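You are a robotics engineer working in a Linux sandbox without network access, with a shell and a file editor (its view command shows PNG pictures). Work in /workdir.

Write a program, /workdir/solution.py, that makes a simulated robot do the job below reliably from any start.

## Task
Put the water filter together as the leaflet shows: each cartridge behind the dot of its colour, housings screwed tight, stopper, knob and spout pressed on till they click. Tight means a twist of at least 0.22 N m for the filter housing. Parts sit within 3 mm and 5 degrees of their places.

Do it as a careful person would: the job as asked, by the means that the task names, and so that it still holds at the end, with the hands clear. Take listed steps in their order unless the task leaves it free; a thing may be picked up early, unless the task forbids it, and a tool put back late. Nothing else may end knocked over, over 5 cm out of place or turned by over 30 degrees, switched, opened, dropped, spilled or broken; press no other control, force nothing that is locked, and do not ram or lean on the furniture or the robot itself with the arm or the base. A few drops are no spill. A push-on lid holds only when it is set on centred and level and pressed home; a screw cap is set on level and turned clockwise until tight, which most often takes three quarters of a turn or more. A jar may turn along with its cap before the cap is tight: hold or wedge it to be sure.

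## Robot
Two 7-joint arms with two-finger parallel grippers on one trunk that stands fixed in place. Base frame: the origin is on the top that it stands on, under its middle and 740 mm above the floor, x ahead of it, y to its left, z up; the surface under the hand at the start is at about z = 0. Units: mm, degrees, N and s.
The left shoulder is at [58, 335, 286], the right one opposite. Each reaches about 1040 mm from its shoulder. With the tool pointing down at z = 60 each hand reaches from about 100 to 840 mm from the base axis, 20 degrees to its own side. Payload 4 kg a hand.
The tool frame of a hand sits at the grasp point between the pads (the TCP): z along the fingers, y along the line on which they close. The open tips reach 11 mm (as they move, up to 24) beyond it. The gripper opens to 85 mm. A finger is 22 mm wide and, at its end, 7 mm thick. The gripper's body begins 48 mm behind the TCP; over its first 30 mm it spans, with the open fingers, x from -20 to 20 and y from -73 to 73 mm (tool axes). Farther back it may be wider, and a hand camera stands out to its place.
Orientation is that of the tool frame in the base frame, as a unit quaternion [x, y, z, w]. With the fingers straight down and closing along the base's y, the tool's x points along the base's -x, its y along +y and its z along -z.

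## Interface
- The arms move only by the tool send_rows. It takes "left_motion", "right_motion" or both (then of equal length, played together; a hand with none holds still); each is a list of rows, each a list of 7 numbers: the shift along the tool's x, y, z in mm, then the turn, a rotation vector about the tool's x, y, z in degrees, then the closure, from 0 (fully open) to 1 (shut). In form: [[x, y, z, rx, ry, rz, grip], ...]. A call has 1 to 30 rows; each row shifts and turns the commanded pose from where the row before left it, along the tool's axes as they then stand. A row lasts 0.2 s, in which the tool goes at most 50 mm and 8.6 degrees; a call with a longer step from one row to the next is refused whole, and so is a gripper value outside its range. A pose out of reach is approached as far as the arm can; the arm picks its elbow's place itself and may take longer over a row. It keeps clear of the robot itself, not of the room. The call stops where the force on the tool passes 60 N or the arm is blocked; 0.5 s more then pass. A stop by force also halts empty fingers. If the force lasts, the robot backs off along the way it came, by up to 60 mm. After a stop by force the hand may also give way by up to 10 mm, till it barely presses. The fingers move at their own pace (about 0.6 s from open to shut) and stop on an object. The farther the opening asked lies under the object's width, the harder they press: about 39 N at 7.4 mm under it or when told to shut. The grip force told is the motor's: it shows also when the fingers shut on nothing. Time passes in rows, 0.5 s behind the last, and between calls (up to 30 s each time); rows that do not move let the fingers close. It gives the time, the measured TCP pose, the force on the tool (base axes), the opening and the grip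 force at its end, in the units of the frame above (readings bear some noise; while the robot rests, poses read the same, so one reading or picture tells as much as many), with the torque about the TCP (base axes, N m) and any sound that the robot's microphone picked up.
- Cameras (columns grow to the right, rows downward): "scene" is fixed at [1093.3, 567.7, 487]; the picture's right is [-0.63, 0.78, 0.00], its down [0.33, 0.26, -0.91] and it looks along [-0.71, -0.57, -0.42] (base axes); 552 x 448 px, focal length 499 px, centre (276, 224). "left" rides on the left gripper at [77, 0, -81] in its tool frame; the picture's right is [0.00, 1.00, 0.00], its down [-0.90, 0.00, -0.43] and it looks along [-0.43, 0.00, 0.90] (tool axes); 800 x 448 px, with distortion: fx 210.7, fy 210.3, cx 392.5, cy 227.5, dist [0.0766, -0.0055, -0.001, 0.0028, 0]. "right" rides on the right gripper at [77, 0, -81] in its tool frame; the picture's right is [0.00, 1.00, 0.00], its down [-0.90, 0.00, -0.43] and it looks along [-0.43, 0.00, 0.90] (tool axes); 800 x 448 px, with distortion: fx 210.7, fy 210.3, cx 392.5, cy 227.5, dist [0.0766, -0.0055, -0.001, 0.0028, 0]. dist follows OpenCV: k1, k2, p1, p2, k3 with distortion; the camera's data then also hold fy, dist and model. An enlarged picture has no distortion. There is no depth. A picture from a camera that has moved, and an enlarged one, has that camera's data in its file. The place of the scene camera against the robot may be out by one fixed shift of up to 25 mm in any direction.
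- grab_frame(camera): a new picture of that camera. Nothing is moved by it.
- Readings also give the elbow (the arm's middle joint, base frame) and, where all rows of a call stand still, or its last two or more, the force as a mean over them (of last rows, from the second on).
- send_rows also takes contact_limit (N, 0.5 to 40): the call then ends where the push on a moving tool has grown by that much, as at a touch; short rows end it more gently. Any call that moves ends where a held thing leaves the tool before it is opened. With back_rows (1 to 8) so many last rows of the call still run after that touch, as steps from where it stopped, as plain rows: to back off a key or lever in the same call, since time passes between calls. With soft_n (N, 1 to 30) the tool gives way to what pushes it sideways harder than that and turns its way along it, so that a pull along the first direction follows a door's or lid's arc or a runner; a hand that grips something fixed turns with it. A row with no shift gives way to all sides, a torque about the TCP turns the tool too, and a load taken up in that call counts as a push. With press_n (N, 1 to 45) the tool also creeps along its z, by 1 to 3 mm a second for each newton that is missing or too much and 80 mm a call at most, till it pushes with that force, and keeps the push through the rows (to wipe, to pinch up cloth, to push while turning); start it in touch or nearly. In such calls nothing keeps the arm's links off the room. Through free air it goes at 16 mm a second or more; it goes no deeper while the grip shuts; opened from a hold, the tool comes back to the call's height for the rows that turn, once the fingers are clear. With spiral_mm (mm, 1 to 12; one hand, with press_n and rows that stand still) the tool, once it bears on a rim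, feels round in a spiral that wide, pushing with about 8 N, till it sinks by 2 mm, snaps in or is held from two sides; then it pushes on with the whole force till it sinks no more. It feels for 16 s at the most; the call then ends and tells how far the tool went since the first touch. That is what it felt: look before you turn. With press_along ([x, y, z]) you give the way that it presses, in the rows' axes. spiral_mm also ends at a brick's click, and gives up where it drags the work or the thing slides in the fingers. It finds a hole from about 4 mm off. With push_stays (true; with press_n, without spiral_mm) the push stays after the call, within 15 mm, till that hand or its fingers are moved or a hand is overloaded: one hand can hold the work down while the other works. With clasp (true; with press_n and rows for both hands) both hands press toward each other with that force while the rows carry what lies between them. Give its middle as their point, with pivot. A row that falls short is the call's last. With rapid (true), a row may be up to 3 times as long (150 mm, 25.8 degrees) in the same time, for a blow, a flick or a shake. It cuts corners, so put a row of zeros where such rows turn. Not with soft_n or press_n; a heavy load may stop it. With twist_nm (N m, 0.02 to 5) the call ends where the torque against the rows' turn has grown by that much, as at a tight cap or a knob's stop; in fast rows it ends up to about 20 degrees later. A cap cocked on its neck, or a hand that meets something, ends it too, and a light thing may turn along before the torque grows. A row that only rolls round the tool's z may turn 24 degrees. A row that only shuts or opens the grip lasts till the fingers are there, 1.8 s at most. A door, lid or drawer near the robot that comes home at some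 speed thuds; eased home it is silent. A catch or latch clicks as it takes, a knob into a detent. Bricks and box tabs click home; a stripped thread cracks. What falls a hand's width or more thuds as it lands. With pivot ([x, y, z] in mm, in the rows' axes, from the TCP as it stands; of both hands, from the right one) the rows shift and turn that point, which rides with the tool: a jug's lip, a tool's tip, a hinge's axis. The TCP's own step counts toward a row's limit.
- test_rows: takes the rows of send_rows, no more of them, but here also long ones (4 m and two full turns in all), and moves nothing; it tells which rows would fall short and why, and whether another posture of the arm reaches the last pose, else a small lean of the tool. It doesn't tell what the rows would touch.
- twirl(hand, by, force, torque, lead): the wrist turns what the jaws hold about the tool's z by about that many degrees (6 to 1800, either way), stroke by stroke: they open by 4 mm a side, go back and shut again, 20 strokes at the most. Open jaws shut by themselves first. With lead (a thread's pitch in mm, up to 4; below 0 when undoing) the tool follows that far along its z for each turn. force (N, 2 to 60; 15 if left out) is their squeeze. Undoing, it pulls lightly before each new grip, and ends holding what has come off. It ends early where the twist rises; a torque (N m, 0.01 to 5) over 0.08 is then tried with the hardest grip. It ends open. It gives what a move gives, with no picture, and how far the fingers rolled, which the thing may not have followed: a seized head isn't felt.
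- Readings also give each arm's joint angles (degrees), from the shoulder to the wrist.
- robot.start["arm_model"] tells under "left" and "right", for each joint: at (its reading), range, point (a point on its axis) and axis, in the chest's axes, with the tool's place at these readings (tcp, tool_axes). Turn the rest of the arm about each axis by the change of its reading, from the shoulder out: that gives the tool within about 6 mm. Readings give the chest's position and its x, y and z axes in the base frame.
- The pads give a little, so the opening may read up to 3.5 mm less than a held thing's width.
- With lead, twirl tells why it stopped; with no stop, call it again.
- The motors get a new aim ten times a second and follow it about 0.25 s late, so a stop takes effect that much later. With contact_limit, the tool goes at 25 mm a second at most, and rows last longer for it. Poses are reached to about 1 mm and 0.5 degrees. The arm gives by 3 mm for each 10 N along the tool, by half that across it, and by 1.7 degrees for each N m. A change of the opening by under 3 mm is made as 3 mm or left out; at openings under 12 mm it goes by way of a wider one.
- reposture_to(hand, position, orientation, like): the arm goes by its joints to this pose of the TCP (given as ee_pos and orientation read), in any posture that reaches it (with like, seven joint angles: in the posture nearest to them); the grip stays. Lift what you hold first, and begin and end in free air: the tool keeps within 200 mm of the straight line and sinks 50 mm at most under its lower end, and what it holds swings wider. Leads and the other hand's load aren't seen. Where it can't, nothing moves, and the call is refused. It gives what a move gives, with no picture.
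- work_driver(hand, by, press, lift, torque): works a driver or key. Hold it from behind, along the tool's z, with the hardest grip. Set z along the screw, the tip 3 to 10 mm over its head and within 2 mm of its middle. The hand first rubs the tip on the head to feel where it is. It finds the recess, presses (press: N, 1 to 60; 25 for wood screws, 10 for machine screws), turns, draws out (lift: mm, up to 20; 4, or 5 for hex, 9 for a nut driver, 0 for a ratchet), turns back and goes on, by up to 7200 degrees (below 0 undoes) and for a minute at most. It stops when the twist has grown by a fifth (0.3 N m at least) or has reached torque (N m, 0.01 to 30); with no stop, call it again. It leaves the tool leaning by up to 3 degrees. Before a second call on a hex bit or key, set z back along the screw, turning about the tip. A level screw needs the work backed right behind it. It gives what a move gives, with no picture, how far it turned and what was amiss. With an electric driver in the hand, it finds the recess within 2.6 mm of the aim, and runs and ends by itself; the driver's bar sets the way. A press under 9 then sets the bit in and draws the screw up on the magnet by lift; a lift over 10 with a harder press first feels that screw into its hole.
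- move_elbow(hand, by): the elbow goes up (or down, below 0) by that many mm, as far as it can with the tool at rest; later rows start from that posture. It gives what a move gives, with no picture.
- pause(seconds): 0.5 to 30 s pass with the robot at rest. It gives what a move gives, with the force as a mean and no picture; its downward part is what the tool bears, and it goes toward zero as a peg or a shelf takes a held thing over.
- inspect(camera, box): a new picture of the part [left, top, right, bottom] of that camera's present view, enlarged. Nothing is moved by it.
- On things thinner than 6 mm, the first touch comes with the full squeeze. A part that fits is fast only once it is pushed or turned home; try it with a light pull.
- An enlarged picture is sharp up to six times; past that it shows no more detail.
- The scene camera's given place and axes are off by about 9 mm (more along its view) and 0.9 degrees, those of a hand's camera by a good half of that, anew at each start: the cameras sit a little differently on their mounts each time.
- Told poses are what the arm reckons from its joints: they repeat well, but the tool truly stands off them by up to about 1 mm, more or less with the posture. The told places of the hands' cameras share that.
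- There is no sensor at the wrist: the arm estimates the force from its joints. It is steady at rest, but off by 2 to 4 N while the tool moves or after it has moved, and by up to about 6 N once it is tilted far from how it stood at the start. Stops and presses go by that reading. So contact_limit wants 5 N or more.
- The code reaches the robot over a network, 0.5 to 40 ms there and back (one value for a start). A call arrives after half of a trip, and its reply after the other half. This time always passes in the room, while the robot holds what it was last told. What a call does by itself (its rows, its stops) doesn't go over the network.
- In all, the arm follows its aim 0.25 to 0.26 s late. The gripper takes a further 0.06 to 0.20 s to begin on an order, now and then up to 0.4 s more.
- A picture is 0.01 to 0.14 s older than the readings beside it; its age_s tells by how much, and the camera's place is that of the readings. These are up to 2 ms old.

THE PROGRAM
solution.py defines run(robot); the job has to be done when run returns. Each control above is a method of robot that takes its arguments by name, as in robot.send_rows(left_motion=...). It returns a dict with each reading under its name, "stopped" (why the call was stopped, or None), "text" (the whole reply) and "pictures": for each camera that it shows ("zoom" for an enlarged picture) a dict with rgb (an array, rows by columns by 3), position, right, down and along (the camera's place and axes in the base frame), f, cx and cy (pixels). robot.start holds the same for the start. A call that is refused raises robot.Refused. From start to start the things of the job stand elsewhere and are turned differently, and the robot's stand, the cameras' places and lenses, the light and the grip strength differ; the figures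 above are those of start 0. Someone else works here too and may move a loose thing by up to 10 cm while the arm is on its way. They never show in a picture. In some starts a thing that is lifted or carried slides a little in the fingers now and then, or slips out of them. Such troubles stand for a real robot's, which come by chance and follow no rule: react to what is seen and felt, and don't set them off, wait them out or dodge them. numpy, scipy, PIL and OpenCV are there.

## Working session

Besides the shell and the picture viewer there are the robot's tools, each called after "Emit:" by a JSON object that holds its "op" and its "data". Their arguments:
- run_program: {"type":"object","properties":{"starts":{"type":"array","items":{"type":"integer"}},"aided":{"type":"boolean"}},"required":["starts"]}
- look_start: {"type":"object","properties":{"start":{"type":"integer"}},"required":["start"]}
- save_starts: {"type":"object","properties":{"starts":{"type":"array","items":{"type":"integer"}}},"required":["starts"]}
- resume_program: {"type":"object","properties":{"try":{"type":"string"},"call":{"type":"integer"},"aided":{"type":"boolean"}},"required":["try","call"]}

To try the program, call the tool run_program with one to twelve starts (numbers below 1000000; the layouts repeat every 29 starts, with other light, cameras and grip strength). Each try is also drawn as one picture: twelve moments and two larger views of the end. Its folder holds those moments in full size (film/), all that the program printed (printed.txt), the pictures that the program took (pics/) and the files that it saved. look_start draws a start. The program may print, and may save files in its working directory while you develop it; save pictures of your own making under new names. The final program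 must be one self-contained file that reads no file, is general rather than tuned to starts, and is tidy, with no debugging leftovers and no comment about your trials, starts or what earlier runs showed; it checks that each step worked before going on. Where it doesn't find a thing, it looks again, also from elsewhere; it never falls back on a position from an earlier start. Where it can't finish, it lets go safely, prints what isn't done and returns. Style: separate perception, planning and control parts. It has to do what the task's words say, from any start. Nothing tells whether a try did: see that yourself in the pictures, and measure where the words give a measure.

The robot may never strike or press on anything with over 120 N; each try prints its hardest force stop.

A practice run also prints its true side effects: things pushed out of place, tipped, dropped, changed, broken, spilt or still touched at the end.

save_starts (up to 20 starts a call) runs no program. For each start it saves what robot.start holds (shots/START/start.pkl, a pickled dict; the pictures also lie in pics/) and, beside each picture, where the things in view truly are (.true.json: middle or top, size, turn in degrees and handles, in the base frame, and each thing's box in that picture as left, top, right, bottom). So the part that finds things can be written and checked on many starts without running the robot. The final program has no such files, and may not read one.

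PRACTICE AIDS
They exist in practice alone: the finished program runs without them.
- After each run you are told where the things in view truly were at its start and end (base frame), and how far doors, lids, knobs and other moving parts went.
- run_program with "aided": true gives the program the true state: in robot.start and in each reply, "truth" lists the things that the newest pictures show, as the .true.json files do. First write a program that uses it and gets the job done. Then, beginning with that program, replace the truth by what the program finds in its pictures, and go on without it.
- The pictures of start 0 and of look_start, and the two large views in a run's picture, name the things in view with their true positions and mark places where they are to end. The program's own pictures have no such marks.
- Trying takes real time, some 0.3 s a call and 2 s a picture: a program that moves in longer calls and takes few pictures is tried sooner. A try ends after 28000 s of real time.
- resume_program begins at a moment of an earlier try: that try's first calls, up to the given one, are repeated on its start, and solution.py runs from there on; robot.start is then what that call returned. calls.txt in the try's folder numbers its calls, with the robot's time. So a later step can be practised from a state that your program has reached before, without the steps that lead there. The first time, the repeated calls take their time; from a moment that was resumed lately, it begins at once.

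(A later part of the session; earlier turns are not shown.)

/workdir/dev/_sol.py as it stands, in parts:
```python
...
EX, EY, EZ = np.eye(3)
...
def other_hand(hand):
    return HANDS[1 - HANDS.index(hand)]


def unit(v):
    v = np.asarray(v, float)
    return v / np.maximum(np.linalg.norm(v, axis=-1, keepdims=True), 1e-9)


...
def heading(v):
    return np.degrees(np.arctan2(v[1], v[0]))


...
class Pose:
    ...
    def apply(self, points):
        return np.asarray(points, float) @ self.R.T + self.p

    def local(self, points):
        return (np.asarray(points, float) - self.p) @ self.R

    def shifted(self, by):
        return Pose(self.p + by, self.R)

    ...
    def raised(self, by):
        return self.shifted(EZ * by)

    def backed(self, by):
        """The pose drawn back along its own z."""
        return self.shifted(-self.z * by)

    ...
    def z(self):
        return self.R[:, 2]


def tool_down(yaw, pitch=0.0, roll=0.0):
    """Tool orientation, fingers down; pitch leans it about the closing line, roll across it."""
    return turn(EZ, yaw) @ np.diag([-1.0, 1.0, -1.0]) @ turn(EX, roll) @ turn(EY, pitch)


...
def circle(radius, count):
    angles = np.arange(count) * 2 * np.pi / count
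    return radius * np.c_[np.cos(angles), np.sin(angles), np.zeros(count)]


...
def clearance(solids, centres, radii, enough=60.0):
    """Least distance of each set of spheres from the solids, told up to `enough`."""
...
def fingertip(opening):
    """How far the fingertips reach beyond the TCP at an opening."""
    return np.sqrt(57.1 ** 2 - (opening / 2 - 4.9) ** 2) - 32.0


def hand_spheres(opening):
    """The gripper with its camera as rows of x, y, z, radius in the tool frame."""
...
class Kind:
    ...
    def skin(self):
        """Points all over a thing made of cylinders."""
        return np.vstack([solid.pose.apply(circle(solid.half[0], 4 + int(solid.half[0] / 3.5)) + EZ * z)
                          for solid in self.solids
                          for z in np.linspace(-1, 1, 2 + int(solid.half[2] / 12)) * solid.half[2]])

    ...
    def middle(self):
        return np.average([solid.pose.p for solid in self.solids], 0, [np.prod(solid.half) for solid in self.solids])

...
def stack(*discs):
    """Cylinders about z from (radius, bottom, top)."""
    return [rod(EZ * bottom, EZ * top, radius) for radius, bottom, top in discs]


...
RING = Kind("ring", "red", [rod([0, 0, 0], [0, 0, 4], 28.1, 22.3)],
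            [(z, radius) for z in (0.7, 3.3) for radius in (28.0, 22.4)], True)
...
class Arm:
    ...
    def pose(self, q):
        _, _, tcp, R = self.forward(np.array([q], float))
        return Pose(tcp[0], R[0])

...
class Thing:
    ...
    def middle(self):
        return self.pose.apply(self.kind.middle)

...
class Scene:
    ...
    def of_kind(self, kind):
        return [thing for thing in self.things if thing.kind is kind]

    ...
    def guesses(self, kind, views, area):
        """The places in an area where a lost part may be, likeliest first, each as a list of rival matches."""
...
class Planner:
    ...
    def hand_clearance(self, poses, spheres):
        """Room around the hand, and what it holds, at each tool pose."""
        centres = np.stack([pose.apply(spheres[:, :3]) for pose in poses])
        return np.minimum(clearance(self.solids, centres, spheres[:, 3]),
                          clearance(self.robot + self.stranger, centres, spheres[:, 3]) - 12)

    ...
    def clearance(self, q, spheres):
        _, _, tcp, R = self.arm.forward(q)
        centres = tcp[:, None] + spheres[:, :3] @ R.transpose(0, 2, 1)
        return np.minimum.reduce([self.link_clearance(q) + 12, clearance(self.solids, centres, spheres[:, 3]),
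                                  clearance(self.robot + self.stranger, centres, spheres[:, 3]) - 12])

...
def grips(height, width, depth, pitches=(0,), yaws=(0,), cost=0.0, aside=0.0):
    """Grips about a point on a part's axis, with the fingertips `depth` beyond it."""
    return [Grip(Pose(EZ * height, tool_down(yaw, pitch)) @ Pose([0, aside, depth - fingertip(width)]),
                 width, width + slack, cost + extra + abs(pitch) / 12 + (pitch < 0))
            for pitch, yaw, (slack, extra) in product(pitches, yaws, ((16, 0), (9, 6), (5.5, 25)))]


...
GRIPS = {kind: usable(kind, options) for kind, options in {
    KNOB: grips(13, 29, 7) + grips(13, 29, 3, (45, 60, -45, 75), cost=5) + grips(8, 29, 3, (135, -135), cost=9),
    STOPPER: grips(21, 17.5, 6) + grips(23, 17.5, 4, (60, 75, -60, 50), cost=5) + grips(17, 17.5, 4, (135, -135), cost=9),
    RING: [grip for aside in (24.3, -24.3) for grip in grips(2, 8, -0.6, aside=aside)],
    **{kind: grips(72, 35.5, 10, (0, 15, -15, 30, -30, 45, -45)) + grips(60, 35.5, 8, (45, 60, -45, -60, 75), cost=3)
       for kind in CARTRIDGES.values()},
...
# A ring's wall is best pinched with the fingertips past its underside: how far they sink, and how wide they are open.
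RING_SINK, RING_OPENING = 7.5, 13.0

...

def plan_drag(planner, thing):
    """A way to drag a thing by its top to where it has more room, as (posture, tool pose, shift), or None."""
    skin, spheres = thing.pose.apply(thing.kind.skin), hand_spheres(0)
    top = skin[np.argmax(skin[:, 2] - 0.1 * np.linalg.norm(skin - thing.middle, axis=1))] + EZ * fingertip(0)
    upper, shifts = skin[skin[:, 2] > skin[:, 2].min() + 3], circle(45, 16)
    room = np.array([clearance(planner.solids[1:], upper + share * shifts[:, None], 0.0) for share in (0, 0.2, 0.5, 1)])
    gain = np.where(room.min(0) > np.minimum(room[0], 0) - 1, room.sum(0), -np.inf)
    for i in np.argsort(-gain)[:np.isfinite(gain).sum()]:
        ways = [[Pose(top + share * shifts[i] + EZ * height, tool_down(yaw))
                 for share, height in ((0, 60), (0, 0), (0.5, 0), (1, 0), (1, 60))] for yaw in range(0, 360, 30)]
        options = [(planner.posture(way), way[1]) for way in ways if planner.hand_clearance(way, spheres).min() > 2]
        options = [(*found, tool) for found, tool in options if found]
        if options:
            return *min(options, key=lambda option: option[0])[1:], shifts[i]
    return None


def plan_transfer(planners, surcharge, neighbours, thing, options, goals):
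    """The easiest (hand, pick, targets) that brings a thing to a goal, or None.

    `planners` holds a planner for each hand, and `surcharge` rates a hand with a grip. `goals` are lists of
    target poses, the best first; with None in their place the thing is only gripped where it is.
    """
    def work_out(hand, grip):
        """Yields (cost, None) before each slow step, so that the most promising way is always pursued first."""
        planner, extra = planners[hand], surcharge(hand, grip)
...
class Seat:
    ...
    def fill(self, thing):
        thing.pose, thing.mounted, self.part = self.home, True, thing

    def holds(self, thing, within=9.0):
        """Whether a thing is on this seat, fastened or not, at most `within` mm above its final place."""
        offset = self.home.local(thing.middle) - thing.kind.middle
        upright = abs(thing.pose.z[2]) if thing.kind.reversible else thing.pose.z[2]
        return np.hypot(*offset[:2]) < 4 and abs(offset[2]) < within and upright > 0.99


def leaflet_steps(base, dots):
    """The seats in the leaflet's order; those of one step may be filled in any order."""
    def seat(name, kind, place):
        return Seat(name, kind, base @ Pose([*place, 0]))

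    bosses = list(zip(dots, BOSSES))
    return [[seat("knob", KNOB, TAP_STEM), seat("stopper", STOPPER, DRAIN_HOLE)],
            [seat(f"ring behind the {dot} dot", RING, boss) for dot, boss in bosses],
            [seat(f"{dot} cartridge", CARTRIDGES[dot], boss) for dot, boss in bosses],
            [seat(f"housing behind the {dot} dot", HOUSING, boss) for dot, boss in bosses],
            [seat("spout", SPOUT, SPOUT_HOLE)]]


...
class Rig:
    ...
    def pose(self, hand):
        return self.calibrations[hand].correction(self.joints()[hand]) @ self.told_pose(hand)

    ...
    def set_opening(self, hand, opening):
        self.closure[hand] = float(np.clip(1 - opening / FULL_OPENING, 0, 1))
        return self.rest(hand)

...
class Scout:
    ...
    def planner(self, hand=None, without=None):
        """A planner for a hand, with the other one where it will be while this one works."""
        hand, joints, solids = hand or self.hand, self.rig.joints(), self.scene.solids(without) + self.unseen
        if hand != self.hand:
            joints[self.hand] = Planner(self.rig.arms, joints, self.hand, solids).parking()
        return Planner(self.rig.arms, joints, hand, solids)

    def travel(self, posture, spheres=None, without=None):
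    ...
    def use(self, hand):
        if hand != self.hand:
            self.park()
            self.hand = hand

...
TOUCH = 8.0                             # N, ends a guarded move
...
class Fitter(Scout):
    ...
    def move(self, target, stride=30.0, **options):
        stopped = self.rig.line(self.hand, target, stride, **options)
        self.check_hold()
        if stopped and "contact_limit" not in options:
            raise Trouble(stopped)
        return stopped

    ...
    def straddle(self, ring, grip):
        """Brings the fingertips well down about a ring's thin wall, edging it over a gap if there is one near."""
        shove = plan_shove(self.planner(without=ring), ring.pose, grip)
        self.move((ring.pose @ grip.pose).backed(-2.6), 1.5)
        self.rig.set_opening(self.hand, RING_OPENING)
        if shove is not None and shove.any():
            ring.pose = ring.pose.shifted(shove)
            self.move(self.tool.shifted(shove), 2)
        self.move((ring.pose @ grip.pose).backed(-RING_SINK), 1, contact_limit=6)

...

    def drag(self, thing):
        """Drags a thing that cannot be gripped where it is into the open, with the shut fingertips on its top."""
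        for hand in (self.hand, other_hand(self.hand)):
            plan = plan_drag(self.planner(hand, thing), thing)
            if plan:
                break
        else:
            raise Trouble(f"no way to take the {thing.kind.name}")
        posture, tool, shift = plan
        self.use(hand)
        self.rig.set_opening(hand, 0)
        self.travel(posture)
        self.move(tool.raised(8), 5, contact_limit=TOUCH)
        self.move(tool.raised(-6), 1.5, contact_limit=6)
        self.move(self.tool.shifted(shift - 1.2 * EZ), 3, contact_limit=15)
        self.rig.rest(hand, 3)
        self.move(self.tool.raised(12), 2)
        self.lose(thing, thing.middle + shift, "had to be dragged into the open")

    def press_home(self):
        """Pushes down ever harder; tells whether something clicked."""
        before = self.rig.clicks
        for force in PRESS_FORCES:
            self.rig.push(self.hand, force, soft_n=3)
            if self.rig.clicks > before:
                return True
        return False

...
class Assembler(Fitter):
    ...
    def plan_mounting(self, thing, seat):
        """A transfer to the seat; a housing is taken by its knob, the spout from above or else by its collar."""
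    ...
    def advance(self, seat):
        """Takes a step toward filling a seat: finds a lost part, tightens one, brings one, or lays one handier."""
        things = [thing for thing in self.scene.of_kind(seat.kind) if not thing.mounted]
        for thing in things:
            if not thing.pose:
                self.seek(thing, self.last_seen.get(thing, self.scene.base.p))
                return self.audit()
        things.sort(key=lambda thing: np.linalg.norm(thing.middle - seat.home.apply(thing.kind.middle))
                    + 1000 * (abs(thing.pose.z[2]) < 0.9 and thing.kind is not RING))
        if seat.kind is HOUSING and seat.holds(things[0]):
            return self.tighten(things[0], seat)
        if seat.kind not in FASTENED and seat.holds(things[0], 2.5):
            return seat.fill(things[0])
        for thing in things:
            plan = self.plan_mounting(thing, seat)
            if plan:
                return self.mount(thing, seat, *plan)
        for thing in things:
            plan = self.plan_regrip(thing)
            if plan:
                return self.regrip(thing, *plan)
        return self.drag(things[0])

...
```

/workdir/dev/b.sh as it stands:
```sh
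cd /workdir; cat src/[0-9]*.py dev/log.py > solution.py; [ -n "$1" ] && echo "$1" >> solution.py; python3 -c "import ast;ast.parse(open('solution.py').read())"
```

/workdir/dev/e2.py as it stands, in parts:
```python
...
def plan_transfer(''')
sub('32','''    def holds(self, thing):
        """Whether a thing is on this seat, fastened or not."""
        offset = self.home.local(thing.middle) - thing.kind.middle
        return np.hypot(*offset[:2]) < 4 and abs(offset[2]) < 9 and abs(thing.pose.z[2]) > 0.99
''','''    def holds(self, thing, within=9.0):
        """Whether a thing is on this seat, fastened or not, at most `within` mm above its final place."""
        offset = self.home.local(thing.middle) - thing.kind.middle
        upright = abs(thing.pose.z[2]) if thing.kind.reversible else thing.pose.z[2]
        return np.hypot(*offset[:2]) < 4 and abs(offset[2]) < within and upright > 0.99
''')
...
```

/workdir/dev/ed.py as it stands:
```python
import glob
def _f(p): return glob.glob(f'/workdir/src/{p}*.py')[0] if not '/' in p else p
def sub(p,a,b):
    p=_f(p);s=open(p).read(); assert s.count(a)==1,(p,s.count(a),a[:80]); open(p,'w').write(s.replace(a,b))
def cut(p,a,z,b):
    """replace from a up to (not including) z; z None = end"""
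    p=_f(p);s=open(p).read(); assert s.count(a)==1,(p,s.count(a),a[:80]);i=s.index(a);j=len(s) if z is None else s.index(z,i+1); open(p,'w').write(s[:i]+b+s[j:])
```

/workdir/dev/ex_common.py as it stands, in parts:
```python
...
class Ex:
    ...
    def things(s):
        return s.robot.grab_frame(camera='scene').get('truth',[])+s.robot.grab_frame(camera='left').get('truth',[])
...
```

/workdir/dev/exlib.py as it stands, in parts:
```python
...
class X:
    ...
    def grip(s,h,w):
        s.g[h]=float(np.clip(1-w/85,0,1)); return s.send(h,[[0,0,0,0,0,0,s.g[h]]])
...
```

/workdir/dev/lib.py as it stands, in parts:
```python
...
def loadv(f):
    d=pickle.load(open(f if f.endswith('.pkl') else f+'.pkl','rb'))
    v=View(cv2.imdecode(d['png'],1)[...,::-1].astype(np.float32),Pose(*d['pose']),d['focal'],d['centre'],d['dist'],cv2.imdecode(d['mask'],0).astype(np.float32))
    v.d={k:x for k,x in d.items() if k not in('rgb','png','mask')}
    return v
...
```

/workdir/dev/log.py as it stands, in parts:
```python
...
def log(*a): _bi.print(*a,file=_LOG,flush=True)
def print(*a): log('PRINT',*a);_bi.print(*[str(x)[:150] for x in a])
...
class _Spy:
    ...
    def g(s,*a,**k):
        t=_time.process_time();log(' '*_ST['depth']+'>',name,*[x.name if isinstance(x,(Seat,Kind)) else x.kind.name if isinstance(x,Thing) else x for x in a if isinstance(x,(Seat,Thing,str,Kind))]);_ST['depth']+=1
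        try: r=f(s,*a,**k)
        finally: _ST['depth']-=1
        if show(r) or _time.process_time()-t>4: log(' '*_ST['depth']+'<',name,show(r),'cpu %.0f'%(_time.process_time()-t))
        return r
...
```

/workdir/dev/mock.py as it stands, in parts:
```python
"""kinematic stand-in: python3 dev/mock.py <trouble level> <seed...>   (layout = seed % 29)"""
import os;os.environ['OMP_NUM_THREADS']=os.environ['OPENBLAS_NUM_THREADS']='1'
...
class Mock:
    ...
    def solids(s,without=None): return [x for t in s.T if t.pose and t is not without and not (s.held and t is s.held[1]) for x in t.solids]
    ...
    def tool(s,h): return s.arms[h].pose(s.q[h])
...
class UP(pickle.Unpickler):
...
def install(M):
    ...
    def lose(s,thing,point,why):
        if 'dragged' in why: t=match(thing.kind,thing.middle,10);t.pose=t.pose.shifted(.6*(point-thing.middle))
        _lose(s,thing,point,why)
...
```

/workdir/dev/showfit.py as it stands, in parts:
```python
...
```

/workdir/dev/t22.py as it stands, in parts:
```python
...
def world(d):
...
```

```bash
cd /workdir && sed 's/np.float..//g; s/  */ /g' runs/025_start88/log.txt | cut -c1-200 | grep -v "w85\.\|^ *<.*cpu [0-4]$"; sh dev/b.sh "run=go_lost('020_start91',4,[417,-30,75],'ring')"
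```

```text
STATE 0
> advance ring behind the orange dot
 > seek ring
 #1 353s repo l [598.7, 100.5, 224.0] F[-2.7, -1.0, -1.5] w0.0 [33, 42, 21, 61, -14, 79, -134] 
 guesses ring [[(0.85, [656.0, 139.0, 13.0], 19), (0.51, [655.0, 137.0, 19.0], 0), (0.51, [655.0, 137.0, 19.0], 0), (0.2, [650.0, 110.0, 30.0], 74)], [(0.42, [531.0, -34.0, 56.0], 70)]] cpu 4
 truth [([656.0, 139.0, 12.0], 159), ([525.0, -49.0, 32.0], 0), ([615.0, -51.0, 32.0], 0)]
 fit001 ring v2 q0.63 d[-0.4 0.4 -0.5] r[-1.6 -0. -2.7] err[ 0.6 -0.7 1.9] tilt 18/159
 fit002 ring v2 q0.42 d[ 1.2 1.9 -0.3] r[-0. -0. -0.] err[0.5 0.1 6.5] tilt 0/159
 fit003 ring v2 q0.42 d[ 1.2 1.9 -0.3] r[-0. -0. -0.] err[0.5 0.1 6.5] tilt 0/159
 fit004 ring v2 q0.26 d[ 0.4 1.9 -0.8] r[20.6 0. 7.3] err[ -6.8 -28. 19.7] tilt 94/159
 IDENT ring q0.59 [656.6 138.3 13.9] err[ 0.6 -0.7 1.9] tilt 18/159
 < seek cpu 7
< advance cpu 7
STATE 12
> advance ring behind the orange dot
 > plan ring
 > take ring
 #13 383s send l [585.8, 199.1, 174.1] F[-1.2, -0.7, 0.0] w23.6 
 #14 391s repo l [653.4, 144.3, 111.9] F[-1.4, 0.4, 0.5] w23.6 [9, 49, 0, 71, -20, 57, 1] 
 #15 392s send l [653.5, 144.3, 112.4] F[-1.4, 0.3, 0.5] w23.6 
 fit005 ring v1 q0.78 d[ 1.1 -1. 0.1] r[-0.3 0. 0.9] err[-0.5 -1. 0.9] tilt 18/159
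 #18 393s send l [653.1, 144.0, 111.6] F[-2.1, 0.1, 0.5] w23.6 
 #19 396s send l [655.3, 128.3, 68.9] F[-1.4, 0.9, 0.9] w23.6 {'contact_limit': 8.0} 
 #20 398s send l [655.5, 125.5, 53.1] F[-2.2, 1.4, 0.6] w23.6 {'contact_limit': 8.0} 
 #21 399s send l [656.1, 122.4, 46.1] F[-0.7, -0.6, -0.2] w23.6 {'contact_limit': 8.0} 
 fit006 ring v1 q0.68 d[-0.1 -0.5 0.1] r[ 1.1 0. -1.2] err[-0.4 -1.1 0.4] tilt 19/159
 fit007 ring v2 q0.73 d[0.2 0.1 0. ] r[-0.6 0. 1.4] err[-0.6 -1. 0.4] tilt 18/159
 > straddle ring
 #23 401s send l [655.4, 121.8, 41.5] F[-1.8, -0.5, 0.3] w23.6 
 #24 402s send l [655.4, 121.6, 42.2] F[-1.6, -1.0, 1.3] w12.5 
 #25 404s send l [655.1, 121.8, 42.3] F[-1.1, 0.9, 0.7] w12.5 {'contact_limit': 6} stopped in row 5 (left hand): TOUCH 
 #26 405s send l [655.0, 121.7, 42.4] F[-1.7, -0.5, 0.9] w7.6 
 #27 405s send l [655.0, 121.7, 42.4] F[-1.8, -0.5, 0.8] w7.6 
 > lift
 #28 408s send l [654.6, 122.1, 56.2] F[-2.4, -1.3, 0.5] w7.6 {'contact_limit': 8.0} 
 #29 409s send l [655.0, 121.7, 81.8] F[-1.7, -0.4, -0.5] w7.6 
 > carry
 #30 410s repo l [655.2, 121.9, 132.4] F[-1.5, -0.3, 0.3] w7.6 [10, 49, -1, 67, -19, 61, -1] 
 #31 412s repo l [412.3, -57.2, 111.9] F[-1.8, -1.3, 0.4] w7.6 [40, 41, -12, 86, 10, 54, 20] 
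 #32 413s send l [411.6, -57.5, 109.3] F[-1.6, -1.0, -0.2] w7.2 
 > lower
 fit008 ring v1 q0.74 d[0.3 0.6 0. ] r[ 0. 0. -0.] err[ 0.4 -0.6 -0.2] tilt 0/176
 #34 414s send l [413.6, -57.1, 109.6] F[-1.0, -0.1, -0.1] w7.2 
 #35 415s send l [412.7, -55.7, 91.6] F[-2.1, -0.9, 0.8] w7.2 {'contact_limit': 8.0} 
 #36 416s send l [413.3, -57.2, 77.7] F[-1.2, 0.6, 0.1] w7.2 {'contact_limit': 8.0} 
 #37 418s send l [413.2, -57.1, 69.0] F[-2.5, -1.5, -0.9] w7.2 {'contact_limit': 8.0} 
 > let_go
 #38 419s send l [411.0, -57.6, 70.2] F[-3.3, -1.5, 0.4] w17.1 
 #39 420s send l [412.4, -57.3, 81.6] F[-1.5, -1.7, -0.6] w17.1 
 #40 421s send l [411.4, -57.2, 140.1] F[-1.2, -0.2, 0.3] w17.1 
 > sits_home ring ring behind the orange dot
 fit009 ring v1 q0.87 d[-0.8 -0.6 -0.3] r[ 0.3 0.1 -0. ] err[-0.1 -0.6 -0.1] tilt 0/180
< advance cpu 6
> put_away
 > back_off
 #42 424s repo l [501.0, 139.6, 509.1] F[-1.4, 0.5, 0.7] w17.1 [20, 7, -7, 67, 4, 81, 20] 
 #43 427s repo l [252.0, 328.2, 753.2] F[-1.8, -0.2, 0.2] w17.1 [0, -25, 0, 50, 0, 105, 20] 
PRINT open: []
```

Emit:
{"op": "resume_program", "data": {"try": "020_start91", "call": 202, "aided": true}}

```text
start 91: the program ran to its end; ended at 370 s after 14 calls; force stops 0; side effects: none; picture: runs/026_start91/film.png
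truly, at the start (base frame, mm): sealing ring middle [764.0, 103.0, 19.0], turned 156.0 degrees; white cartridge middle [718.0, -42.0, 44.0], turned 176.0 degrees; sealing ring middle [693.0, 134.0, 19.0], turned 156.0 degrees; black cartridge middle [745.0, -129.0, 44.0], turned -174.0 degrees; sealing ring middle [621.0, 165.0, 19.0], turned 156.0 degrees; orange cartridge middle [844.0, -145.0, 44.0], turned -27.0 degrees; filter housing middle [238.0, 25.0, 27.0], turned -155.0 degrees; filter housing middle [240.0, -58.0, 27.0], turned 53.0 degrees; filter housing middle [73.0, -127.0, 27.0], turned 174.0 degrees; filter spout middle [323.0, 117.0, 73.0], turned 162.0 degrees; drain stopper middle [406.0, 90.0, 25.0], turned 162.0 degrees; tap knob middle [495.0, 91.0, 11.0], turned 8.0 degrees; filter leaflet middle [519.0, -301.0, 133.0], turned 179.0 degrees; small block middle [373.0, 101.0, 11.0], turned 162.0 degrees; ribbed board middle [693.0, 134.0, 9.0], turned 156.0 degrees
truly, at the end (base frame, mm): sealing ring middle [437.0, -39.0, 41.0], turned 159.0 degrees; white cartridge middle [718.0, -42.0, 44.0], turned 176.0 degrees; sealing ring middle [616.0, -50.0, 32.0], turned 146.0 degrees; black cartridge middle [745.0, -129.0, 44.0], turned -174.0 degrees; sealing ring middle [525.0, -49.0, 32.0], turned 128.0 degrees; orange cartridge middle [844.0, -145.0, 44.0], turned -27.0 degrees; filter housing middle [238.0, 25.0, 27.0], turned -155.0 degrees; filter housing middle [240.0, -58.0, 27.0], turned 53.0 degrees; filter housing middle [73.0, -127.0, 27.0], turned 174.0 degrees; filter spout middle [323.0, 117.0, 73.0], turned 162.0 degrees; drain stopper middle [570.0, 8.0, 34.0], turned 145.0 degrees; tap knob middle [365.0, 1.0, 41.0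], turned 9.0 degrees
ring behind the orange dot: no way to take the ring
ring behind the orange dot: no way to take the ring
ring behind the orange dot: no way to take the ring
ring behind the orange dot: no way to take the ring
ring behind the orange dot: no way to take the ring
ring behind the orange dot: no way to take the ring
ring behind the orange dot: no way to take the ring
ring behind the orange dot: no way to take the ring
ring behind the orange dot: no way to take the ring
ring behind the orange dot: no way to take the ring
ring behind the orange dot: no way to take the ring
ring behind the orange dot: no way to take the ring
ring behind the orange dot: no way to take the ring
Stopped: gave up on the ring behind the orange dot
open: ['ring behind the orange dot']
```

```bash
cd /workdir && python3 - <<'EOF'
import sys;sys.path.insert(0,'dev')
from ed import *
cut('32','def plan_drag','def plan_transfer','''def roomier_shifts(solids, thing):
    """The level shifts by which a thing slides past the solids to more room, the best first."""
    shifts = circle(1, 16)[:, None] * np.array([0, 2, 4, 7, 11, 16, 24, 34, 45])[:, None]
    gaps = clearance(solids, (thing.pose.apply(thing.kind.skin) + shifts[:, :, None])[..., None, :], 0.0, 35.0)
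    free = np.minimum.accumulate(gaps.min(2), 1) > min(gaps[0, 0].min(), 0) - 1
    gain = (gaps.mean(2) - gaps[0, 0].mean()) * free
    return [shifts[i, gain[i].argmax()] for i in np.argsort(-gain.max(1)) if gain[i].max() > 0.2]


def plan_push(planner, thing):
    """A way to push a thing to more room with the shut fingertips, as (posture, first tool pose, shift), or None."""
    heights, spheres = thing.pose.apply(thing.kind.skin)[:, 2], hand_spheres(0)

    def gaps(tools):
        return clearance(thing.solids, np.stack([tool.apply(spheres[:, :3]) for tool in tools]), spheres[:, 3])

    for shift in roomier_shifts(planner.solids[1:], thing):
        for height, yaw in product(np.arange(heights.min() + 1, heights.max() - 2, 3), range(0, 360, 90)):
            centred = Pose([*thing.middle[:2], height + fingertip(0)], tool_down(heading(shift) + yaw))
            line = [centred.shifted(step * unit(shift)) for step in range(-110, 20, 1)]
            near = gaps(line) < 0
            start, stroke = line[near.argmax() - 4], shift + 4 * unit(shift)
            way = [start.raised(by) for by in (90, 60, 40, 20, 10)] + [start.shifted(stroke * i / 5) for i in range(6)]
            way += [way[-1].raised(by) for by in (20, 50, 90)]
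            if near.any() and gaps(way[:6]).min() > 1 and planner.hand_clearance(way, spheres).min() > 0.8:
                found = planner.posture(way)
                if found:
                    return found[1], start, stroke
    return None


''')
cut('42','    def drag(','    def press_home','''    def push_clear(self, thing):
        """Pushes a thing that cannot be gripped where it lies into the open; it then has to be looked for."""
        plans = ((hand, plan_push(self.planner(hand, thing), thing)) for hand in (self.hand, other_hand(self.hand)))
        hand, plan = next(((hand, plan) for hand, plan in plans if plan), (None, None))
        if not plan:
            self.lose(thing, thing.middle, "can be neither gripped nor pushed")
        posture, start, stroke = plan
        self.use(hand)
        self.rig.set_opening(hand, 0)
        self.travel(posture)
        if not (self.move(start.raised(12), 5, contact_limit=TOUCH) or self.move(start, 2, contact_limit=TOUCH)):
            self.move(start.shifted(stroke), 2, contact_limit=TOUCH)
            self.move(self.tool.shifted(-3 * unit(stroke)), 2)
        self.lose(thing, thing.middle + stroke, "had to be pushed into the open")

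''')
sub('50','self.drag(','self.push_clear(')
sub('dev/log.py',"'drag'","'push_clear'")
sub('dev/mock.py',"'dragged' in why","'had to be pushed' in why")
sub('dev/mock.py',".6*(point-thing.middle)","point-thing.middle-4*unit(point-thing.middle)")
cut('32','    def holds(self, thing, within','def leaflet_steps','''    def holds(self, thing):
        """Whether a thing is on this seat, fastened or not; a ring that still sits aslant goes down under the housing."""
        offset = self.home.local(thing.middle) - thing.kind.middle
        upright = abs(thing.pose.z[2]) if thing.kind.reversible else thing.pose.z[2]
        sideways, height, slant = (2.5, 7.5, 0.95) if thing.kind is RING else (4, 9, 0.99)
        return np.hypot(*offset[:2]) < sideways and abs(offset[2]) < height and upright > slant


''')
sub('50','seat.holds(things[0], 2.5)','seat.holds(things[0])')
EOF
cat > dev/t25.py <<'EOF'
import sys;sys.path.insert(0,'dev')
from t22 import *
A=world('runs/020_start91');S=A.scene;seats=sum(A.steps,[]);free=lambda k:[t for t in S.of_kind(k) if not t.mounted]
for x in seats[:4]: x.fill(free(x.kind)[0])
t=free(RING)[0];t.pose=None;V=[loadv(f) for f in sorted(glob.glob('runs/026_start91/seek1_*.pkl'))];t.pose=S.guesses(RING,V,V[0].d['area'])[0][0].pose
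print(seats[4].home.local(t.middle),t.pose.z,[(g.opening) for g in GRIPS[RING]])
import time
for it in range(3):
    p=A.plan_mounting(t,seats[4]);print('plan',p and (p[0],p[1].grip.opening,p[1].cost))
    if p: break
    t0=time.time();print(np.array(roomier_shifts(S.solids(t)[1:],t)));r=plan_push(A.planner('left',t),t);print(r and (r[1].p,r[2]),time.time()-t0);t.pose=t.pose.shifted(r[2]-4*unit(r[2]))
EOF
python3 dev/t25.py
```

```text
[ -2.03 -11.3   10.22] [0.09 0.33 0.94] [24, 24, 17, 17, 13.5, 13.5]
plan None
[[  0.    45.     0.  ]
 [ 31.82  31.82   0.  ]
 [-17.22  41.57   0.  ]
 [-24.04  24.04   0.  ]
 [ -6.12 -14.78   0.  ]
 [ -0.   -16.     0.  ]
 [  6.12 -14.78   0.  ]
 [ 16.     0.     0.  ]
 [-10.16   4.21   0.  ]]
None 0.9494919776916504Traceback (most recent call last):
  File "/workdir/dev/t25.py", line 11, in <module>
    t0=time.time();print(np.array(roomier_shifts(S.solids(t)[1:],t)));r=plan_push(A.planner('left',t),t);print(r and (r[1].p,r[2]),time.time()-t0);t.pose=t.pose.shifted(r[2]-4*unit(r[2]))
                                                                                                                                                                         ~^^^
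TypeError: 'NoneType' object is not subscriptable
```

```bash
cd /workdir && python3 - <<'EOF'
import sys;sys.path.insert(0,'dev')
from ed import *
sub('11','''        return np.vstack([solid.pose.apply(circle(solid.half[0], 4 + int(solid.half[0] / 3.5)) + EZ * z)
                          for solid in self.solids
''','''        def rims(solid):
            outer = circle(solid.half[0], 4 + int(solid.half[0] / 3.5))
            return np.vstack([outer, circle(solid.bore, 30)]) if solid.bore > 0 else outer

        return np.vstack([solid.pose.apply(rims(solid) + EZ * z) for solid in self.solids
''')
sub('32','np.array([0, 2, 4, 7, 11, 16, 24, 34, 45])[:, None]','np.arange(0, 46, 1.5)[:, None]')
EOF
python3 dev/t25.py
```

```text
[ -2.03 -11.3   10.22] [0.09 0.33 0.94] [24, 24, 17, 17, 13.5, 13.5]
plan None
[[-2.87  6.93  0.  ]
 [ 5.3   5.3   0.  ]
 [ 2.3   5.54  0.  ]
 [ 0.    6.    0.  ]]
(array([453.32, -77.14,  72.66]), array([-4.4 , 10.62,  0.  ])) 0.21378588676452637
plan ('right', 17, np.float64(31.978578131194304))
```

```bash
cd /workdir && sh dev/b.sh "run=go_lost('020_start91',4,[417,-30,75],'ring')"
```

```text
(no output)
```

Emit:
{"op": "resume_program", "data": {"try": "020_start91", "call": 202, "aided": true}}

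```text
start 91: the program ran to its end; ended at 708 s after 168 calls; force stops 0; side effects: none; picture: runs/027_start91/film.png
truly, at the start (base frame, mm): sealing ring middle [764.0, 103.0, 19.0], turned 156.0 degrees; white cartridge middle [718.0, -42.0, 44.0], turned 176.0 degrees; sealing ring middle [693.0, 134.0, 19.0], turned 156.0 degrees; black cartridge middle [745.0, -129.0, 44.0], turned -174.0 degrees; sealing ring middle [621.0, 165.0, 19.0], turned 156.0 degrees; orange cartridge middle [844.0, -145.0, 44.0], turned -27.0 degrees; filter housing middle [238.0, 25.0, 27.0], turned -155.0 degrees; filter housing middle [240.0, -58.0, 27.0], turned 53.0 degrees; filter housing middle [73.0, -127.0, 27.0], turned 174.0 degrees; filter spout middle [323.0, 117.0, 73.0], turned 162.0 degrees; drain stopper middle [406.0, 90.0, 25.0], turned 162.0 degrees; tap knob middle [495.0, 91.0, 11.0], turned 8.0 degrees; filter leaflet middle [519.0, -301.0, 133.0], turned 179.0 degrees; small block middle [373.0, 101.0, 11.0], turned 162.0 degrees; ribbed board middle [693.0, 134.0, 9.0], turned 156.0 degrees
truly, at the end (base frame, mm): sealing ring middle [441.0, -40.0, 41.0], turned 155.0 degrees; white cartridge middle [718.0, -42.0, 44.0], turned 176.0 degrees; sealing ring middle [616.0, -50.0, 32.0], turned 146.0 degrees; black cartridge middle [745.0, -129.0, 44.0], turned -174.0 degrees; sealing ring middle [525.0, -49.0, 32.0], turned 128.0 degrees; orange cartridge middle [844.0, -145.0, 44.0], turned -27.0 degrees; filter housing middle [238.0, 25.0, 27.0], turned -155.0 degrees; filter housing middle [240.0, -58.0, 27.0], turned 53.0 degrees; filter housing middle [73.0, -127.0, 27.0], turned 174.0 degrees; filter spout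 middle [323.0, 117.0, 73.0], turned 162.0 degrees; drain stopper middle [570.0, 8.0, 34.0], turned 145.0 degrees; tap knob middle [365.0, 1.0, 41.0], turned 9.0 degrees
ring behind the orange dot: the ring is not between the fingers as it should be
ring behind the orange dot: the ring had to be pushed into the open
ring behind the orange dot: the ring is not between the fingers as it should be
ring behind the orange dot: the ring is not between the fingers as it should be
ring behind the orange dot: the ring is not between the fingers as it should be
ring behind the orange dot: the ring had to be pushed into the open
ring behind the orange dot: the ring can be neither gripped nor pushed
Stopped: gave up on the ring behind the orange dot
open: ['ring behind the orange dot']
```

```bash
cd /workdir && cat > dev/v.sh <<'EOF'
# compact view of a log
sed 's/np.float..//g; s/  */ /g; s/{.contact_limit.: \([0-9]*\)[.0]*}/cl\1/; s/stopped in row . ([a-z]* hand): //' runs/$1*/log.txt | grep -v "w85\.\|^ *<.*cpu [0-9]$\|^STATE" | cut -c1-${W:-170}
EOF
sh dev/v.sh 027 | head -90
```

```text
> advance ring behind the orange dot
 > seek ring
 #1 328s repo l [346.3, -30.9, 225.0] F[-3.1, 0.0, -0.5] w0.0 [51, 25, 0, 90, 0, 65, 129] 
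 #2 329s send l [346.4, -30.4, 225.1] F[-2.7, -0.4, -0.6] w84.7 
 #4 340s repo l [470.4, 16.0, 224.8] F[0.1, -1.2, 0.3] w84.7 [37, 32, 0, 78, 0, 70, -77] 
 #5 341s send l [470.3, 15.9, 224.5] F[0.1, -1.2, 0.3] w84.7 
 guesses ring [[(0.91, [438.0, -39.0, 40.0], 20), (0.91, [438.0, -39.0, 40.0], 20), (0.53, [439.0, -39.0, 46.0], 0), (0.46, [435.0, -40.0, 46.0], 0)], [(0.17, [584.0, -46
 truth [([437.0, -39.0, 41.0], 21), ([616.0, -50.0, 32.0], 0), ([525.0, -49.0, 32.0], 0)]
 #7 348s repo l [461.1, 3.6, 219.1] F[-0.1, -0.3, -0.9] w84.7 [39, 32, 0, 79, 0, 69, -99] 
 #8 349s send l [461.1, 3.7, 219.0] F[-0.1, -0.3, -0.8] w84.7 
 #10 358s repo l [429.8, -87.4, 219.4] F[0.2, 1.6, 0.1] w84.7 [48, 38, 0, 69, 0, 73, 52] 
 #11 358s send l [429.8, -87.4, 219.5] F[0.3, 1.6, 0.2] w84.7 
 fit001 ring v2 q0.85 d[ 0.1 2.1 -0.5] r[ 0.7 0. -1. ] err[0.7 0.1 1.3] tilt 21/21
 fit002 ring v2 q0.85 d[ 0.1 2.1 -0.6] r[ 0.5 -0. -1. ] err[0.7 0.1 1.3] tilt 21/21
 fit003 ring v2 q0.44 d[-0.5 1.1 -0.3] r[-0. 0. -0.] err[1.2 1.5 4.7] tilt 0/21
 fit004 ring v2 q0.44 d[3.2 0.3 0.2] r[-0. 0. -0.] err[ 0.8 -0.3 5.3] tilt 0/21
 IDENT ring q0.81 [437.7 -38.9 42.3] err[0.7 0.1 1.3] tilt 21/21
> advance ring behind the orange dot
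 > plan ring
 > take ring
 #13 363s send l [429.8, -87.4, 219.4] F[0.2, 1.6, 0.1] w13.6 
 #14 367s repo l [438.3, 16.8, 124.5] F[-0.3, -1.0, -0.6] w13.6 [27, 33, 0, 102, -30, 43, -20] 
 #15 368s send l [438.6, 16.6, 124.0] F[-0.2, -1.1, -0.2] w13.3 
 fit005 ring v1 q0.77 d[-0.1 -0.3 0.1] r[1.8 0. 2.5] err[0.8 0.1 1. ] tilt 23/21
 #18 369s send l [439.7, 16.8, 123.8] F[1.2, -1.0, 1.0] w13.3 
 #19 372s send l [436.6, 2.3, 80.1] F[1.8, -0.5, 0.5] w13.3 cl8 
 #20 374s send l [435.4, -3.7, 64.9] F[2.3, -0.5, -0.3] w13.3 cl8 
 #21 375s send l [434.2, -6.7, 58.6] F[2.0, 0.5, 1.5] w13.6 cl8 
 fit006 ring v1 q0.70 d[ 0.5 -0.5 0.1] r[-1.1 -0. -2.2] err[0.2 0.2 0.5] tilt 22/21
 fit007 ring v2 q0.72 d[-0.4 0.7 -0. ] r[1. 0. 0.7] err[0.7 0.3 1.2] tilt 23/21
 > straddle ring
 #23 377s send l [433.7, -6.8, 58.4] F[1.3, 0.8, 7.2] w13.3 
 #24 378s send l [433.7, -6.8, 58.4] F[1.2, 0.8, 7.3] w13.3 
 #25 379s send l [433.2, -6.8, 58.6] F[0.9, 0.4, 1.6] w13.6 cl6 TOUCH 
 #26 380s send l [433.8, -5.9, 58.5] F[1.2, -0.2, 0.1] w0.0 
 #27 381s send l [433.8, -5.9, 58.7] F[1.2, -0.2, 0.1] w0.0 
 #28 382s send l [433.8, -5.9, 58.7] F[1.2, 0.0, 0.4] w14.0 
PRINT ring behind the orange dot: the ring is not between the fingers as it should be
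> put_away
 > back_off
 #29 385s send l [441.0, 20.2, 123.2] F[0.6, 0.2, 0.6] w14.0 cl20 
> advance ring behind the orange dot
 > seek ring
 #30 390s repo l [472.3, 23.0, 224.0] F[0.2, -0.7, 0.6] w14.0 [51, 33, 25, 80, -14, 71, -85] 
 #31 391s send l [472.0, 22.8, 224.4] F[0.3, -1.3, 1.1] w84.7 
 #33 400s repo l [402.9, -99.4, 224.6] F[1.1, 0.5, 0.3] w84.7 [63, 37, 23, 71, -14, 74, 79] 
 #34 401s send l [402.9, -99.4, 224.6] F[1.1, 0.4, 0.3] w84.7 
 guesses ring [[(0.9, [438.0, -39.0, 41.0], 20), (0.9, [438.0, -39.0, 41.0], 20), (0.51, [438.0, -39.0, 46.0], 0), (0.51, [438.0, -39.0, 46.0], 0)], [(0.23, [526.0, -33.0
 truth [([437.0, -39.0, 41.0], 21), ([616.0, -50.0, 32.0], 0), ([525.0, -49.0, 32.0], 0)]
 #36 408s repo l [413.1, -81.9, 219.4] F[0.6, -0.8, 1.0] w84.7 [62, 36, 23, 73, -14, 73, 81] 
 #37 408s send l [413.3, -82.1, 219.6] F[0.4, -0.9, 1.0] w84.7 
 #39 418s repo l [461.9, 3.6, 219.9] F[-1.1, -0.2, 0.3] w84.7 [54, 33, 25, 79, -14, 70, -88] 
 #40 419s send l [461.9, 3.5, 219.9] F[-1.1, -0.3, 0.2] w84.7 
 fit008 ring v2 q0.84 d[ 0.1 1.6 -0.2] r[ 0.6 -0. -0.7] err[0.9 0.1 1.1] tilt 21/21
 fit009 ring v2 q0.84 d[ 0.2 1.6 -0.2] r[ 0.6 -0. -0.8] err[0.9 0.1 1.1] tilt 21/21
 fit010 ring v2 q0.44 d[-0.7 -0.5 0.1] r[-0. 0. 0.] err[ 0.6 -0.3 5. ] tilt 0/21
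 fit011 ring v2 q0.44 d[-0.6 -0.4 0.1] r[-0. 0. -0.] err[ 0.6 -0.3 5. ] tilt 0/21
 IDENT ring q0.80 [437.9 -38.9 42.1] err[0.9 0.1 1.1] tilt 21/21
> advance ring behind the orange dot
 > plan ring
 > plan ring
 > push_clear ring
 #42 422s send l [461.9, 3.5, 219.9] F[-1.0, -0.3, 0.3] w0.0 
 #43 432s repo l [407.8, -68.4, 161.1] F[-0.6, 0.1, 0.4] w0.0 [62, 38, 23, 82, -16, 63, 99] 
 #44 436s send l [408.5, -67.3, 82.8] F[1.2, -1.3, -0.3] w0.0 cl8 
 #45 438s send l [408.9, -67.3, 71.3] F[0.1, 0.9, 0.0] w0.0 cl8 
 #46 440s send l [415.4, -60.5, 71.8] F[-1.4, 0.7, 0.2] w0.0 cl8 
 #47 440s send l [413.9, -62.3, 71.4] F[-0.7, 0.8, 0.1] w0.0 
PRINT ring behind the orange dot: the ring had to be pushed into the open
> put_away
 > back_off
 #48 444s send l [414.0, -63.7, 141.9] F[-1.0, -1.6, 0.4] w0.0 cl20 
> advance ring behind the orange dot
 > seek ring
 #49 446s repo l [378.9, -56.4, 225.5] F[-0.5, -0.9, 0.1] w0.0 [58, 30, 12, 82, -6, 68, 115] 
 guesses ring [[(0.93, [443.0, -36.0, 40.0], 20), (0.92, [443.0, -36.0, 40.0], 20), (0.46, [442.0, -37.0, 46.0], 0), (0.19, [473.0, -46.0, 57.0], 76)]] cpu 4
 truth [([443.0, -36.0, 41.0], 20), ([616.0, -50.0, 32.0], 0), ([525.0, -49.0, 32.0], 0)]
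 fit012 ring v2 q0.71 d[ 0.2 1.6 -0.1] r[ 0. 0. -0.1] err[-0. 0.2 0.9] tilt 20/20
 fit013 ring v2 q0.71 d[ 0.3 1.6 -0.2] r[ 0. 0. -0.1] err[-0. 0.2 0.9] tilt 20/20
 fit014 ring v2 q0.38 d[ 1.7 1.5 -0.3] r[-0. -0. -0.] err[0.5 0.2 4.5] tilt 0/20
 fit015 ring v2 q0.20 d[1.5 2.9 1.2] r[3.6 0. 2.7] err[ 32.5 -11.9 15.3] tilt 79/20
 IDENT ring q0.67 [443. -35.8 41.9] err[-0. 0.2 0.9] tilt 20/20
> advance ring behind the orange dot
 > plan ring
 > take ring
 #61 478s send l [434.7, -84.1, 219.1] F[0.7, 0.6, 0.3] w16.4 
 #62 480s repo l [478.1, 4.6, 124.9] F[-0.4, -0.5, 1.1] w16.4 [34, 40, 14, 88, -35, 58, 57] 
 #63 481s send l [478.0, 4.6, 124.8] F[-0.3, -0.7, 1.1] w16.4 
 fit016 ring v1 q0.82 d[0.1 0.2 0.3] r[-1.4 -0. 3.5] err[-0. 0.6 1. ] tilt 19/20
 #66 482s send l [479.0, 4.7, 124.9] F[-0.4, -0.4, 0.9] w16.4 
```

```bash
cd /workdir && sh dev/v.sh 027 | grep -A14 "> straddle" | tail -50 | grep -v "^>\|> " ; python3 dev/showfit.py 027_start91:6 027_start91:17
```

```text
 #30 390s repo l [472.3, 23.0, 224.0] F[0.2, -0.7, 0.6] w14.0 [51, 33, 25, 80, -14, 71, -85] 
 #31 391s send l [472.0, 22.8, 224.4] F[0.3, -1.3, 1.1] w84.7 
--
 #71 490s send l [469.7, -16.7, 57.8] F[-2.1, -0.4, 6.9] w16.4 
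 #72 491s send l [469.0, -16.8, 57.8] F[-1.6, -0.8, 6.5] w12.2 
 #73 492s send l [469.4, -16.5, 57.8] F[-1.7, -2.8, 2.7] w12.2 cl6 TOUCH 
 #74 493s send l [469.7, -16.0, 58.2] F[-0.3, -1.8, 1.8] w0.0 
 #75 494s send l [469.7, -16.0, 58.1] F[0.1, -1.5, 1.4] w0.0 
 #76 495s send l [468.9, -16.9, 58.3] F[-0.6, -2.6, 2.6] w16.8 
PRINT ring behind the orange dot: the ring is not between the fingers as it should be
 #77 499s send l [484.4, 2.4, 124.3] F[0.9, -1.1, -0.3] w16.8 cl20 
 #78 501s repo l [430.9, -104.6, 225.1] F[-2.4, 0.0, -0.3] w16.8 [56, 39, 14, 65, -9, 76, 57] 
 #79 503s send l [430.9, -104.6, 224.8] F[-2.7, 0.0, -0.4] w84.7 
--
 #100 548s send l [467.1, -16.9, 59.2] F[2.1, 1.2, 7.8] w17.5 
 #101 549s send l [467.9, -16.6, 58.5] F[2.3, 2.1, 7.3] w13.6 
 #102 550s send l [466.8, -16.8, 58.6] F[1.0, -1.7, 1.0] w13.3 cl6 TOUCH 
 #103 551s send l [467.0, -16.6, 58.4] F[0.8, -1.9, 0.3] w0.0 
 #104 552s send l [466.9, -16.7, 58.5] F[0.7, -2.1, 0.3] w0.0 
 #105 553s send l [466.8, -17.0, 59.1] F[0.1, -2.0, 1.5] w16.8 
PRINT ring behind the orange dot: the ring is not between the fingers as it should be
 #106 556s send l [476.8, 9.4, 122.9] F[2.1, 0.1, 1.7] w16.8 cl20 
 #107 559s repo l [429.6, 31.1, 225.2] F[-0.6, 0.6, 1.0] w16.8 [59, 28, 31, 88, -15, 68, -125] 
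 #108 560s send l [429.7, 31.2, 225.2] F[-0.6, 0.6, 1.0] w84.7 
--
 #129 609s send l [445.1, -6.9, 58.1] F[-1.2, 0.1, 2.4] w14.0 
 #130 610s send l [445.1, -6.9, 58.1] F[-1.3, 0.1, 2.4] w14.0 
 #131 611s send l [445.8, -7.0, 58.2] F[-0.1, -1.0, -0.1] w14.0 cl6 TOUCH 
 #132 612s send l [445.8, -7.0, 58.1] F[0.1, -1.2, -0.6] w0.0 
 #133 613s send l [445.8, -7.0, 58.2] F[0.0, -1.0, -0.5] w0.0 
 #134 614s send l [445.7, -6.9, 58.2] F[0.1, -0.6, -0.3] w14.0 
PRINT ring behind the orange dot: the ring is not between the fingers as it should be
 #135 617s send l [455.3, 15.8, 123.7] F[1.4, -0.5, 0.4] w14.0 cl20 
 #136 620s repo l [376.9, -15.1, 224.9] F[0.2, -1.1, 0.1] w14.0 [20, 32, -43, 88, 23, 69, 132] 
 guesses ring [[(0.9, [440.0, -41.0, 40.0], 20), (0.9, [440.0, -41.0, 40.0], 20)], [(0.24, [582.0, 58.0, 29.0], 69)], [(0.16, [583.0, -45.0, 57.0], 75)]] cpu 4
```

View /workdir/dev/o/m.png

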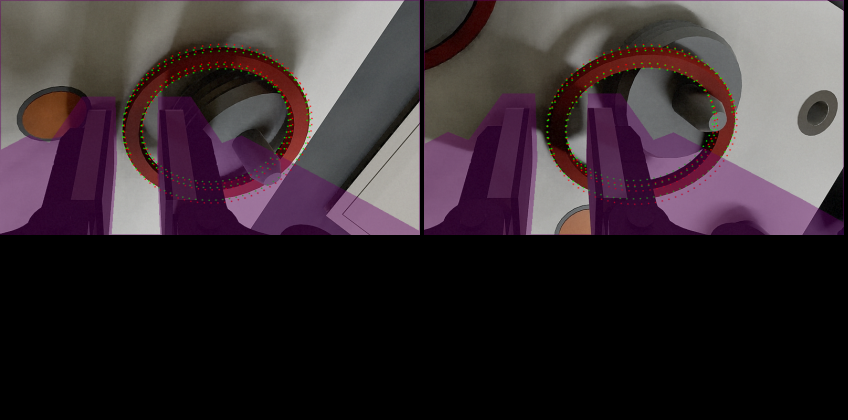

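```bash
cd /workdir && python3 - <<'EOF'
import sys;sys.path.insert(0,'dev')
from ed import *
sub('32','grips(2, 8, -0.6, aside=aside)','grips(2, 8, 0.4, aside=aside)')
sub('32','RING_SINK, RING_OPENING = 7.5','RING_SINK, RING_OPENING = 6.5')
sub('42','backed(-2.6), 1.5)','backed(-1.6), 1.5)')
sub('32','''def plan_push(planner, thing):
    """A way to push a thing to more room with the shut fingertips, as (posture, first tool pose, shift), or None."""''','''def plan_push(planner, thing, shifts):
    """A way to push a thing by one of the shifts with shut fingertips, as (posture, first tool pose, stroke), or None."""''')
sub('32','for shift in roomier_shifts(planner.solids[1:], thing):','for shift in shifts:')
cut('42','    def push_clear(','        hand, plan = next','''    def nudge(self, thing, shifts):
        """Pushes a thing that cannot be gripped where it lies by one of the shifts; it then has to be looked for."""
        plans = ((hand, plan_push(self.planner(hand, thing), thing, shifts)) for hand in (self.hand, other_hand(self.hand)))
''')
sub('42','had to be pushed into the open','had to be pushed')
sub('50','return self.push_clear(things[0])','return self.nudge(things[0], roomier_shifts(self.scene.solids(things[0])[1:], things[0]))')
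sub('50','''        for thing in things:
            plan = self.plan_mounting(thing, seat)
''','''        off_centre = (seat.home.p - things[0].middle) * [1, 1, 0]
        if seat.kind is RING and np.linalg.norm(off_centre) < 19:
            return self.nudge(things[0], [off_centre + unit(off_centre)])
        for thing in things:
            plan = self.plan_mounting(thing, seat)
''')
sub('dev/log.py',"'push_clear'","'nudge'")
EOF
sh dev/b.sh "run=go_lost('020_start91',4,[417,-30,75],'ring')"
```

```text
(no output)
```

Emit:
{"op": "resume_program", "data": {"try": "020_start91", "call": 202, "aided": true}}

```text
start 91: the program ran to its end; ended at 422 s after 33 calls; force stops 0; side effects: none; picture: runs/028_start91/film.png
truly, at the start (base frame, mm): sealing ring middle [764.0, 103.0, 19.0], turned 156.0 degrees; white cartridge middle [718.0, -42.0, 44.0], turned 176.0 degrees; sealing ring middle [693.0, 134.0, 19.0], turned 156.0 degrees; black cartridge middle [745.0, -129.0, 44.0], turned -174.0 degrees; sealing ring middle [621.0, 165.0, 19.0], turned 156.0 degrees; orange cartridge middle [844.0, -145.0, 44.0], turned -27.0 degrees; filter housing middle [238.0, 25.0, 27.0], turned -155.0 degrees; filter housing middle [240.0, -58.0, 27.0], turned 53.0 degrees; filter housing middle [73.0, -127.0, 27.0], turned 174.0 degrees; filter spout middle [323.0, 117.0, 73.0], turned 162.0 degrees; drain stopper middle [406.0, 90.0, 25.0], turned 162.0 degrees; tap knob middle [495.0, 91.0, 11.0], turned 8.0 degrees; filter leaflet middle [519.0, -301.0, 133.0], turned 179.0 degrees; small block middle [373.0, 101.0, 11.0], turned 162.0 degrees; ribbed board middle [693.0, 134.0, 9.0], turned 156.0 degrees
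truly, at the end (base frame, mm): sealing ring middle [435.0, -51.0, 32.0], turned 157.0 degrees; white cartridge middle [718.0, -42.0, 44.0], turned 176.0 degrees; sealing ring middle [616.0, -50.0, 32.0], turned 146.0 degrees; black cartridge middle [745.0, -129.0, 44.0], turned -174.0 degrees; sealing ring middle [525.0, -49.0, 32.0], turned 128.0 degrees; orange cartridge middle [844.0, -145.0, 44.0], turned -27.0 degrees; filter housing middle [238.0, 25.0, 27.0], turned -155.0 degrees; filter housing middle [240.0, -58.0, 27.0], turned 53.0 degrees; filter housing middle [73.0, -127.0, 27.0], turned 174.0 degrees; filter spout middle [323.0, 117.0, 73.0], turned 162.0 degrees; drain stopper middle [570.0, 8.0, 34.0], turned 145.0 degrees; tap knob middle [365.0, 1.0, 41.0], turned 9.0 degrees
ring behind the orange dot: the ring had to be pushed
open: []
```

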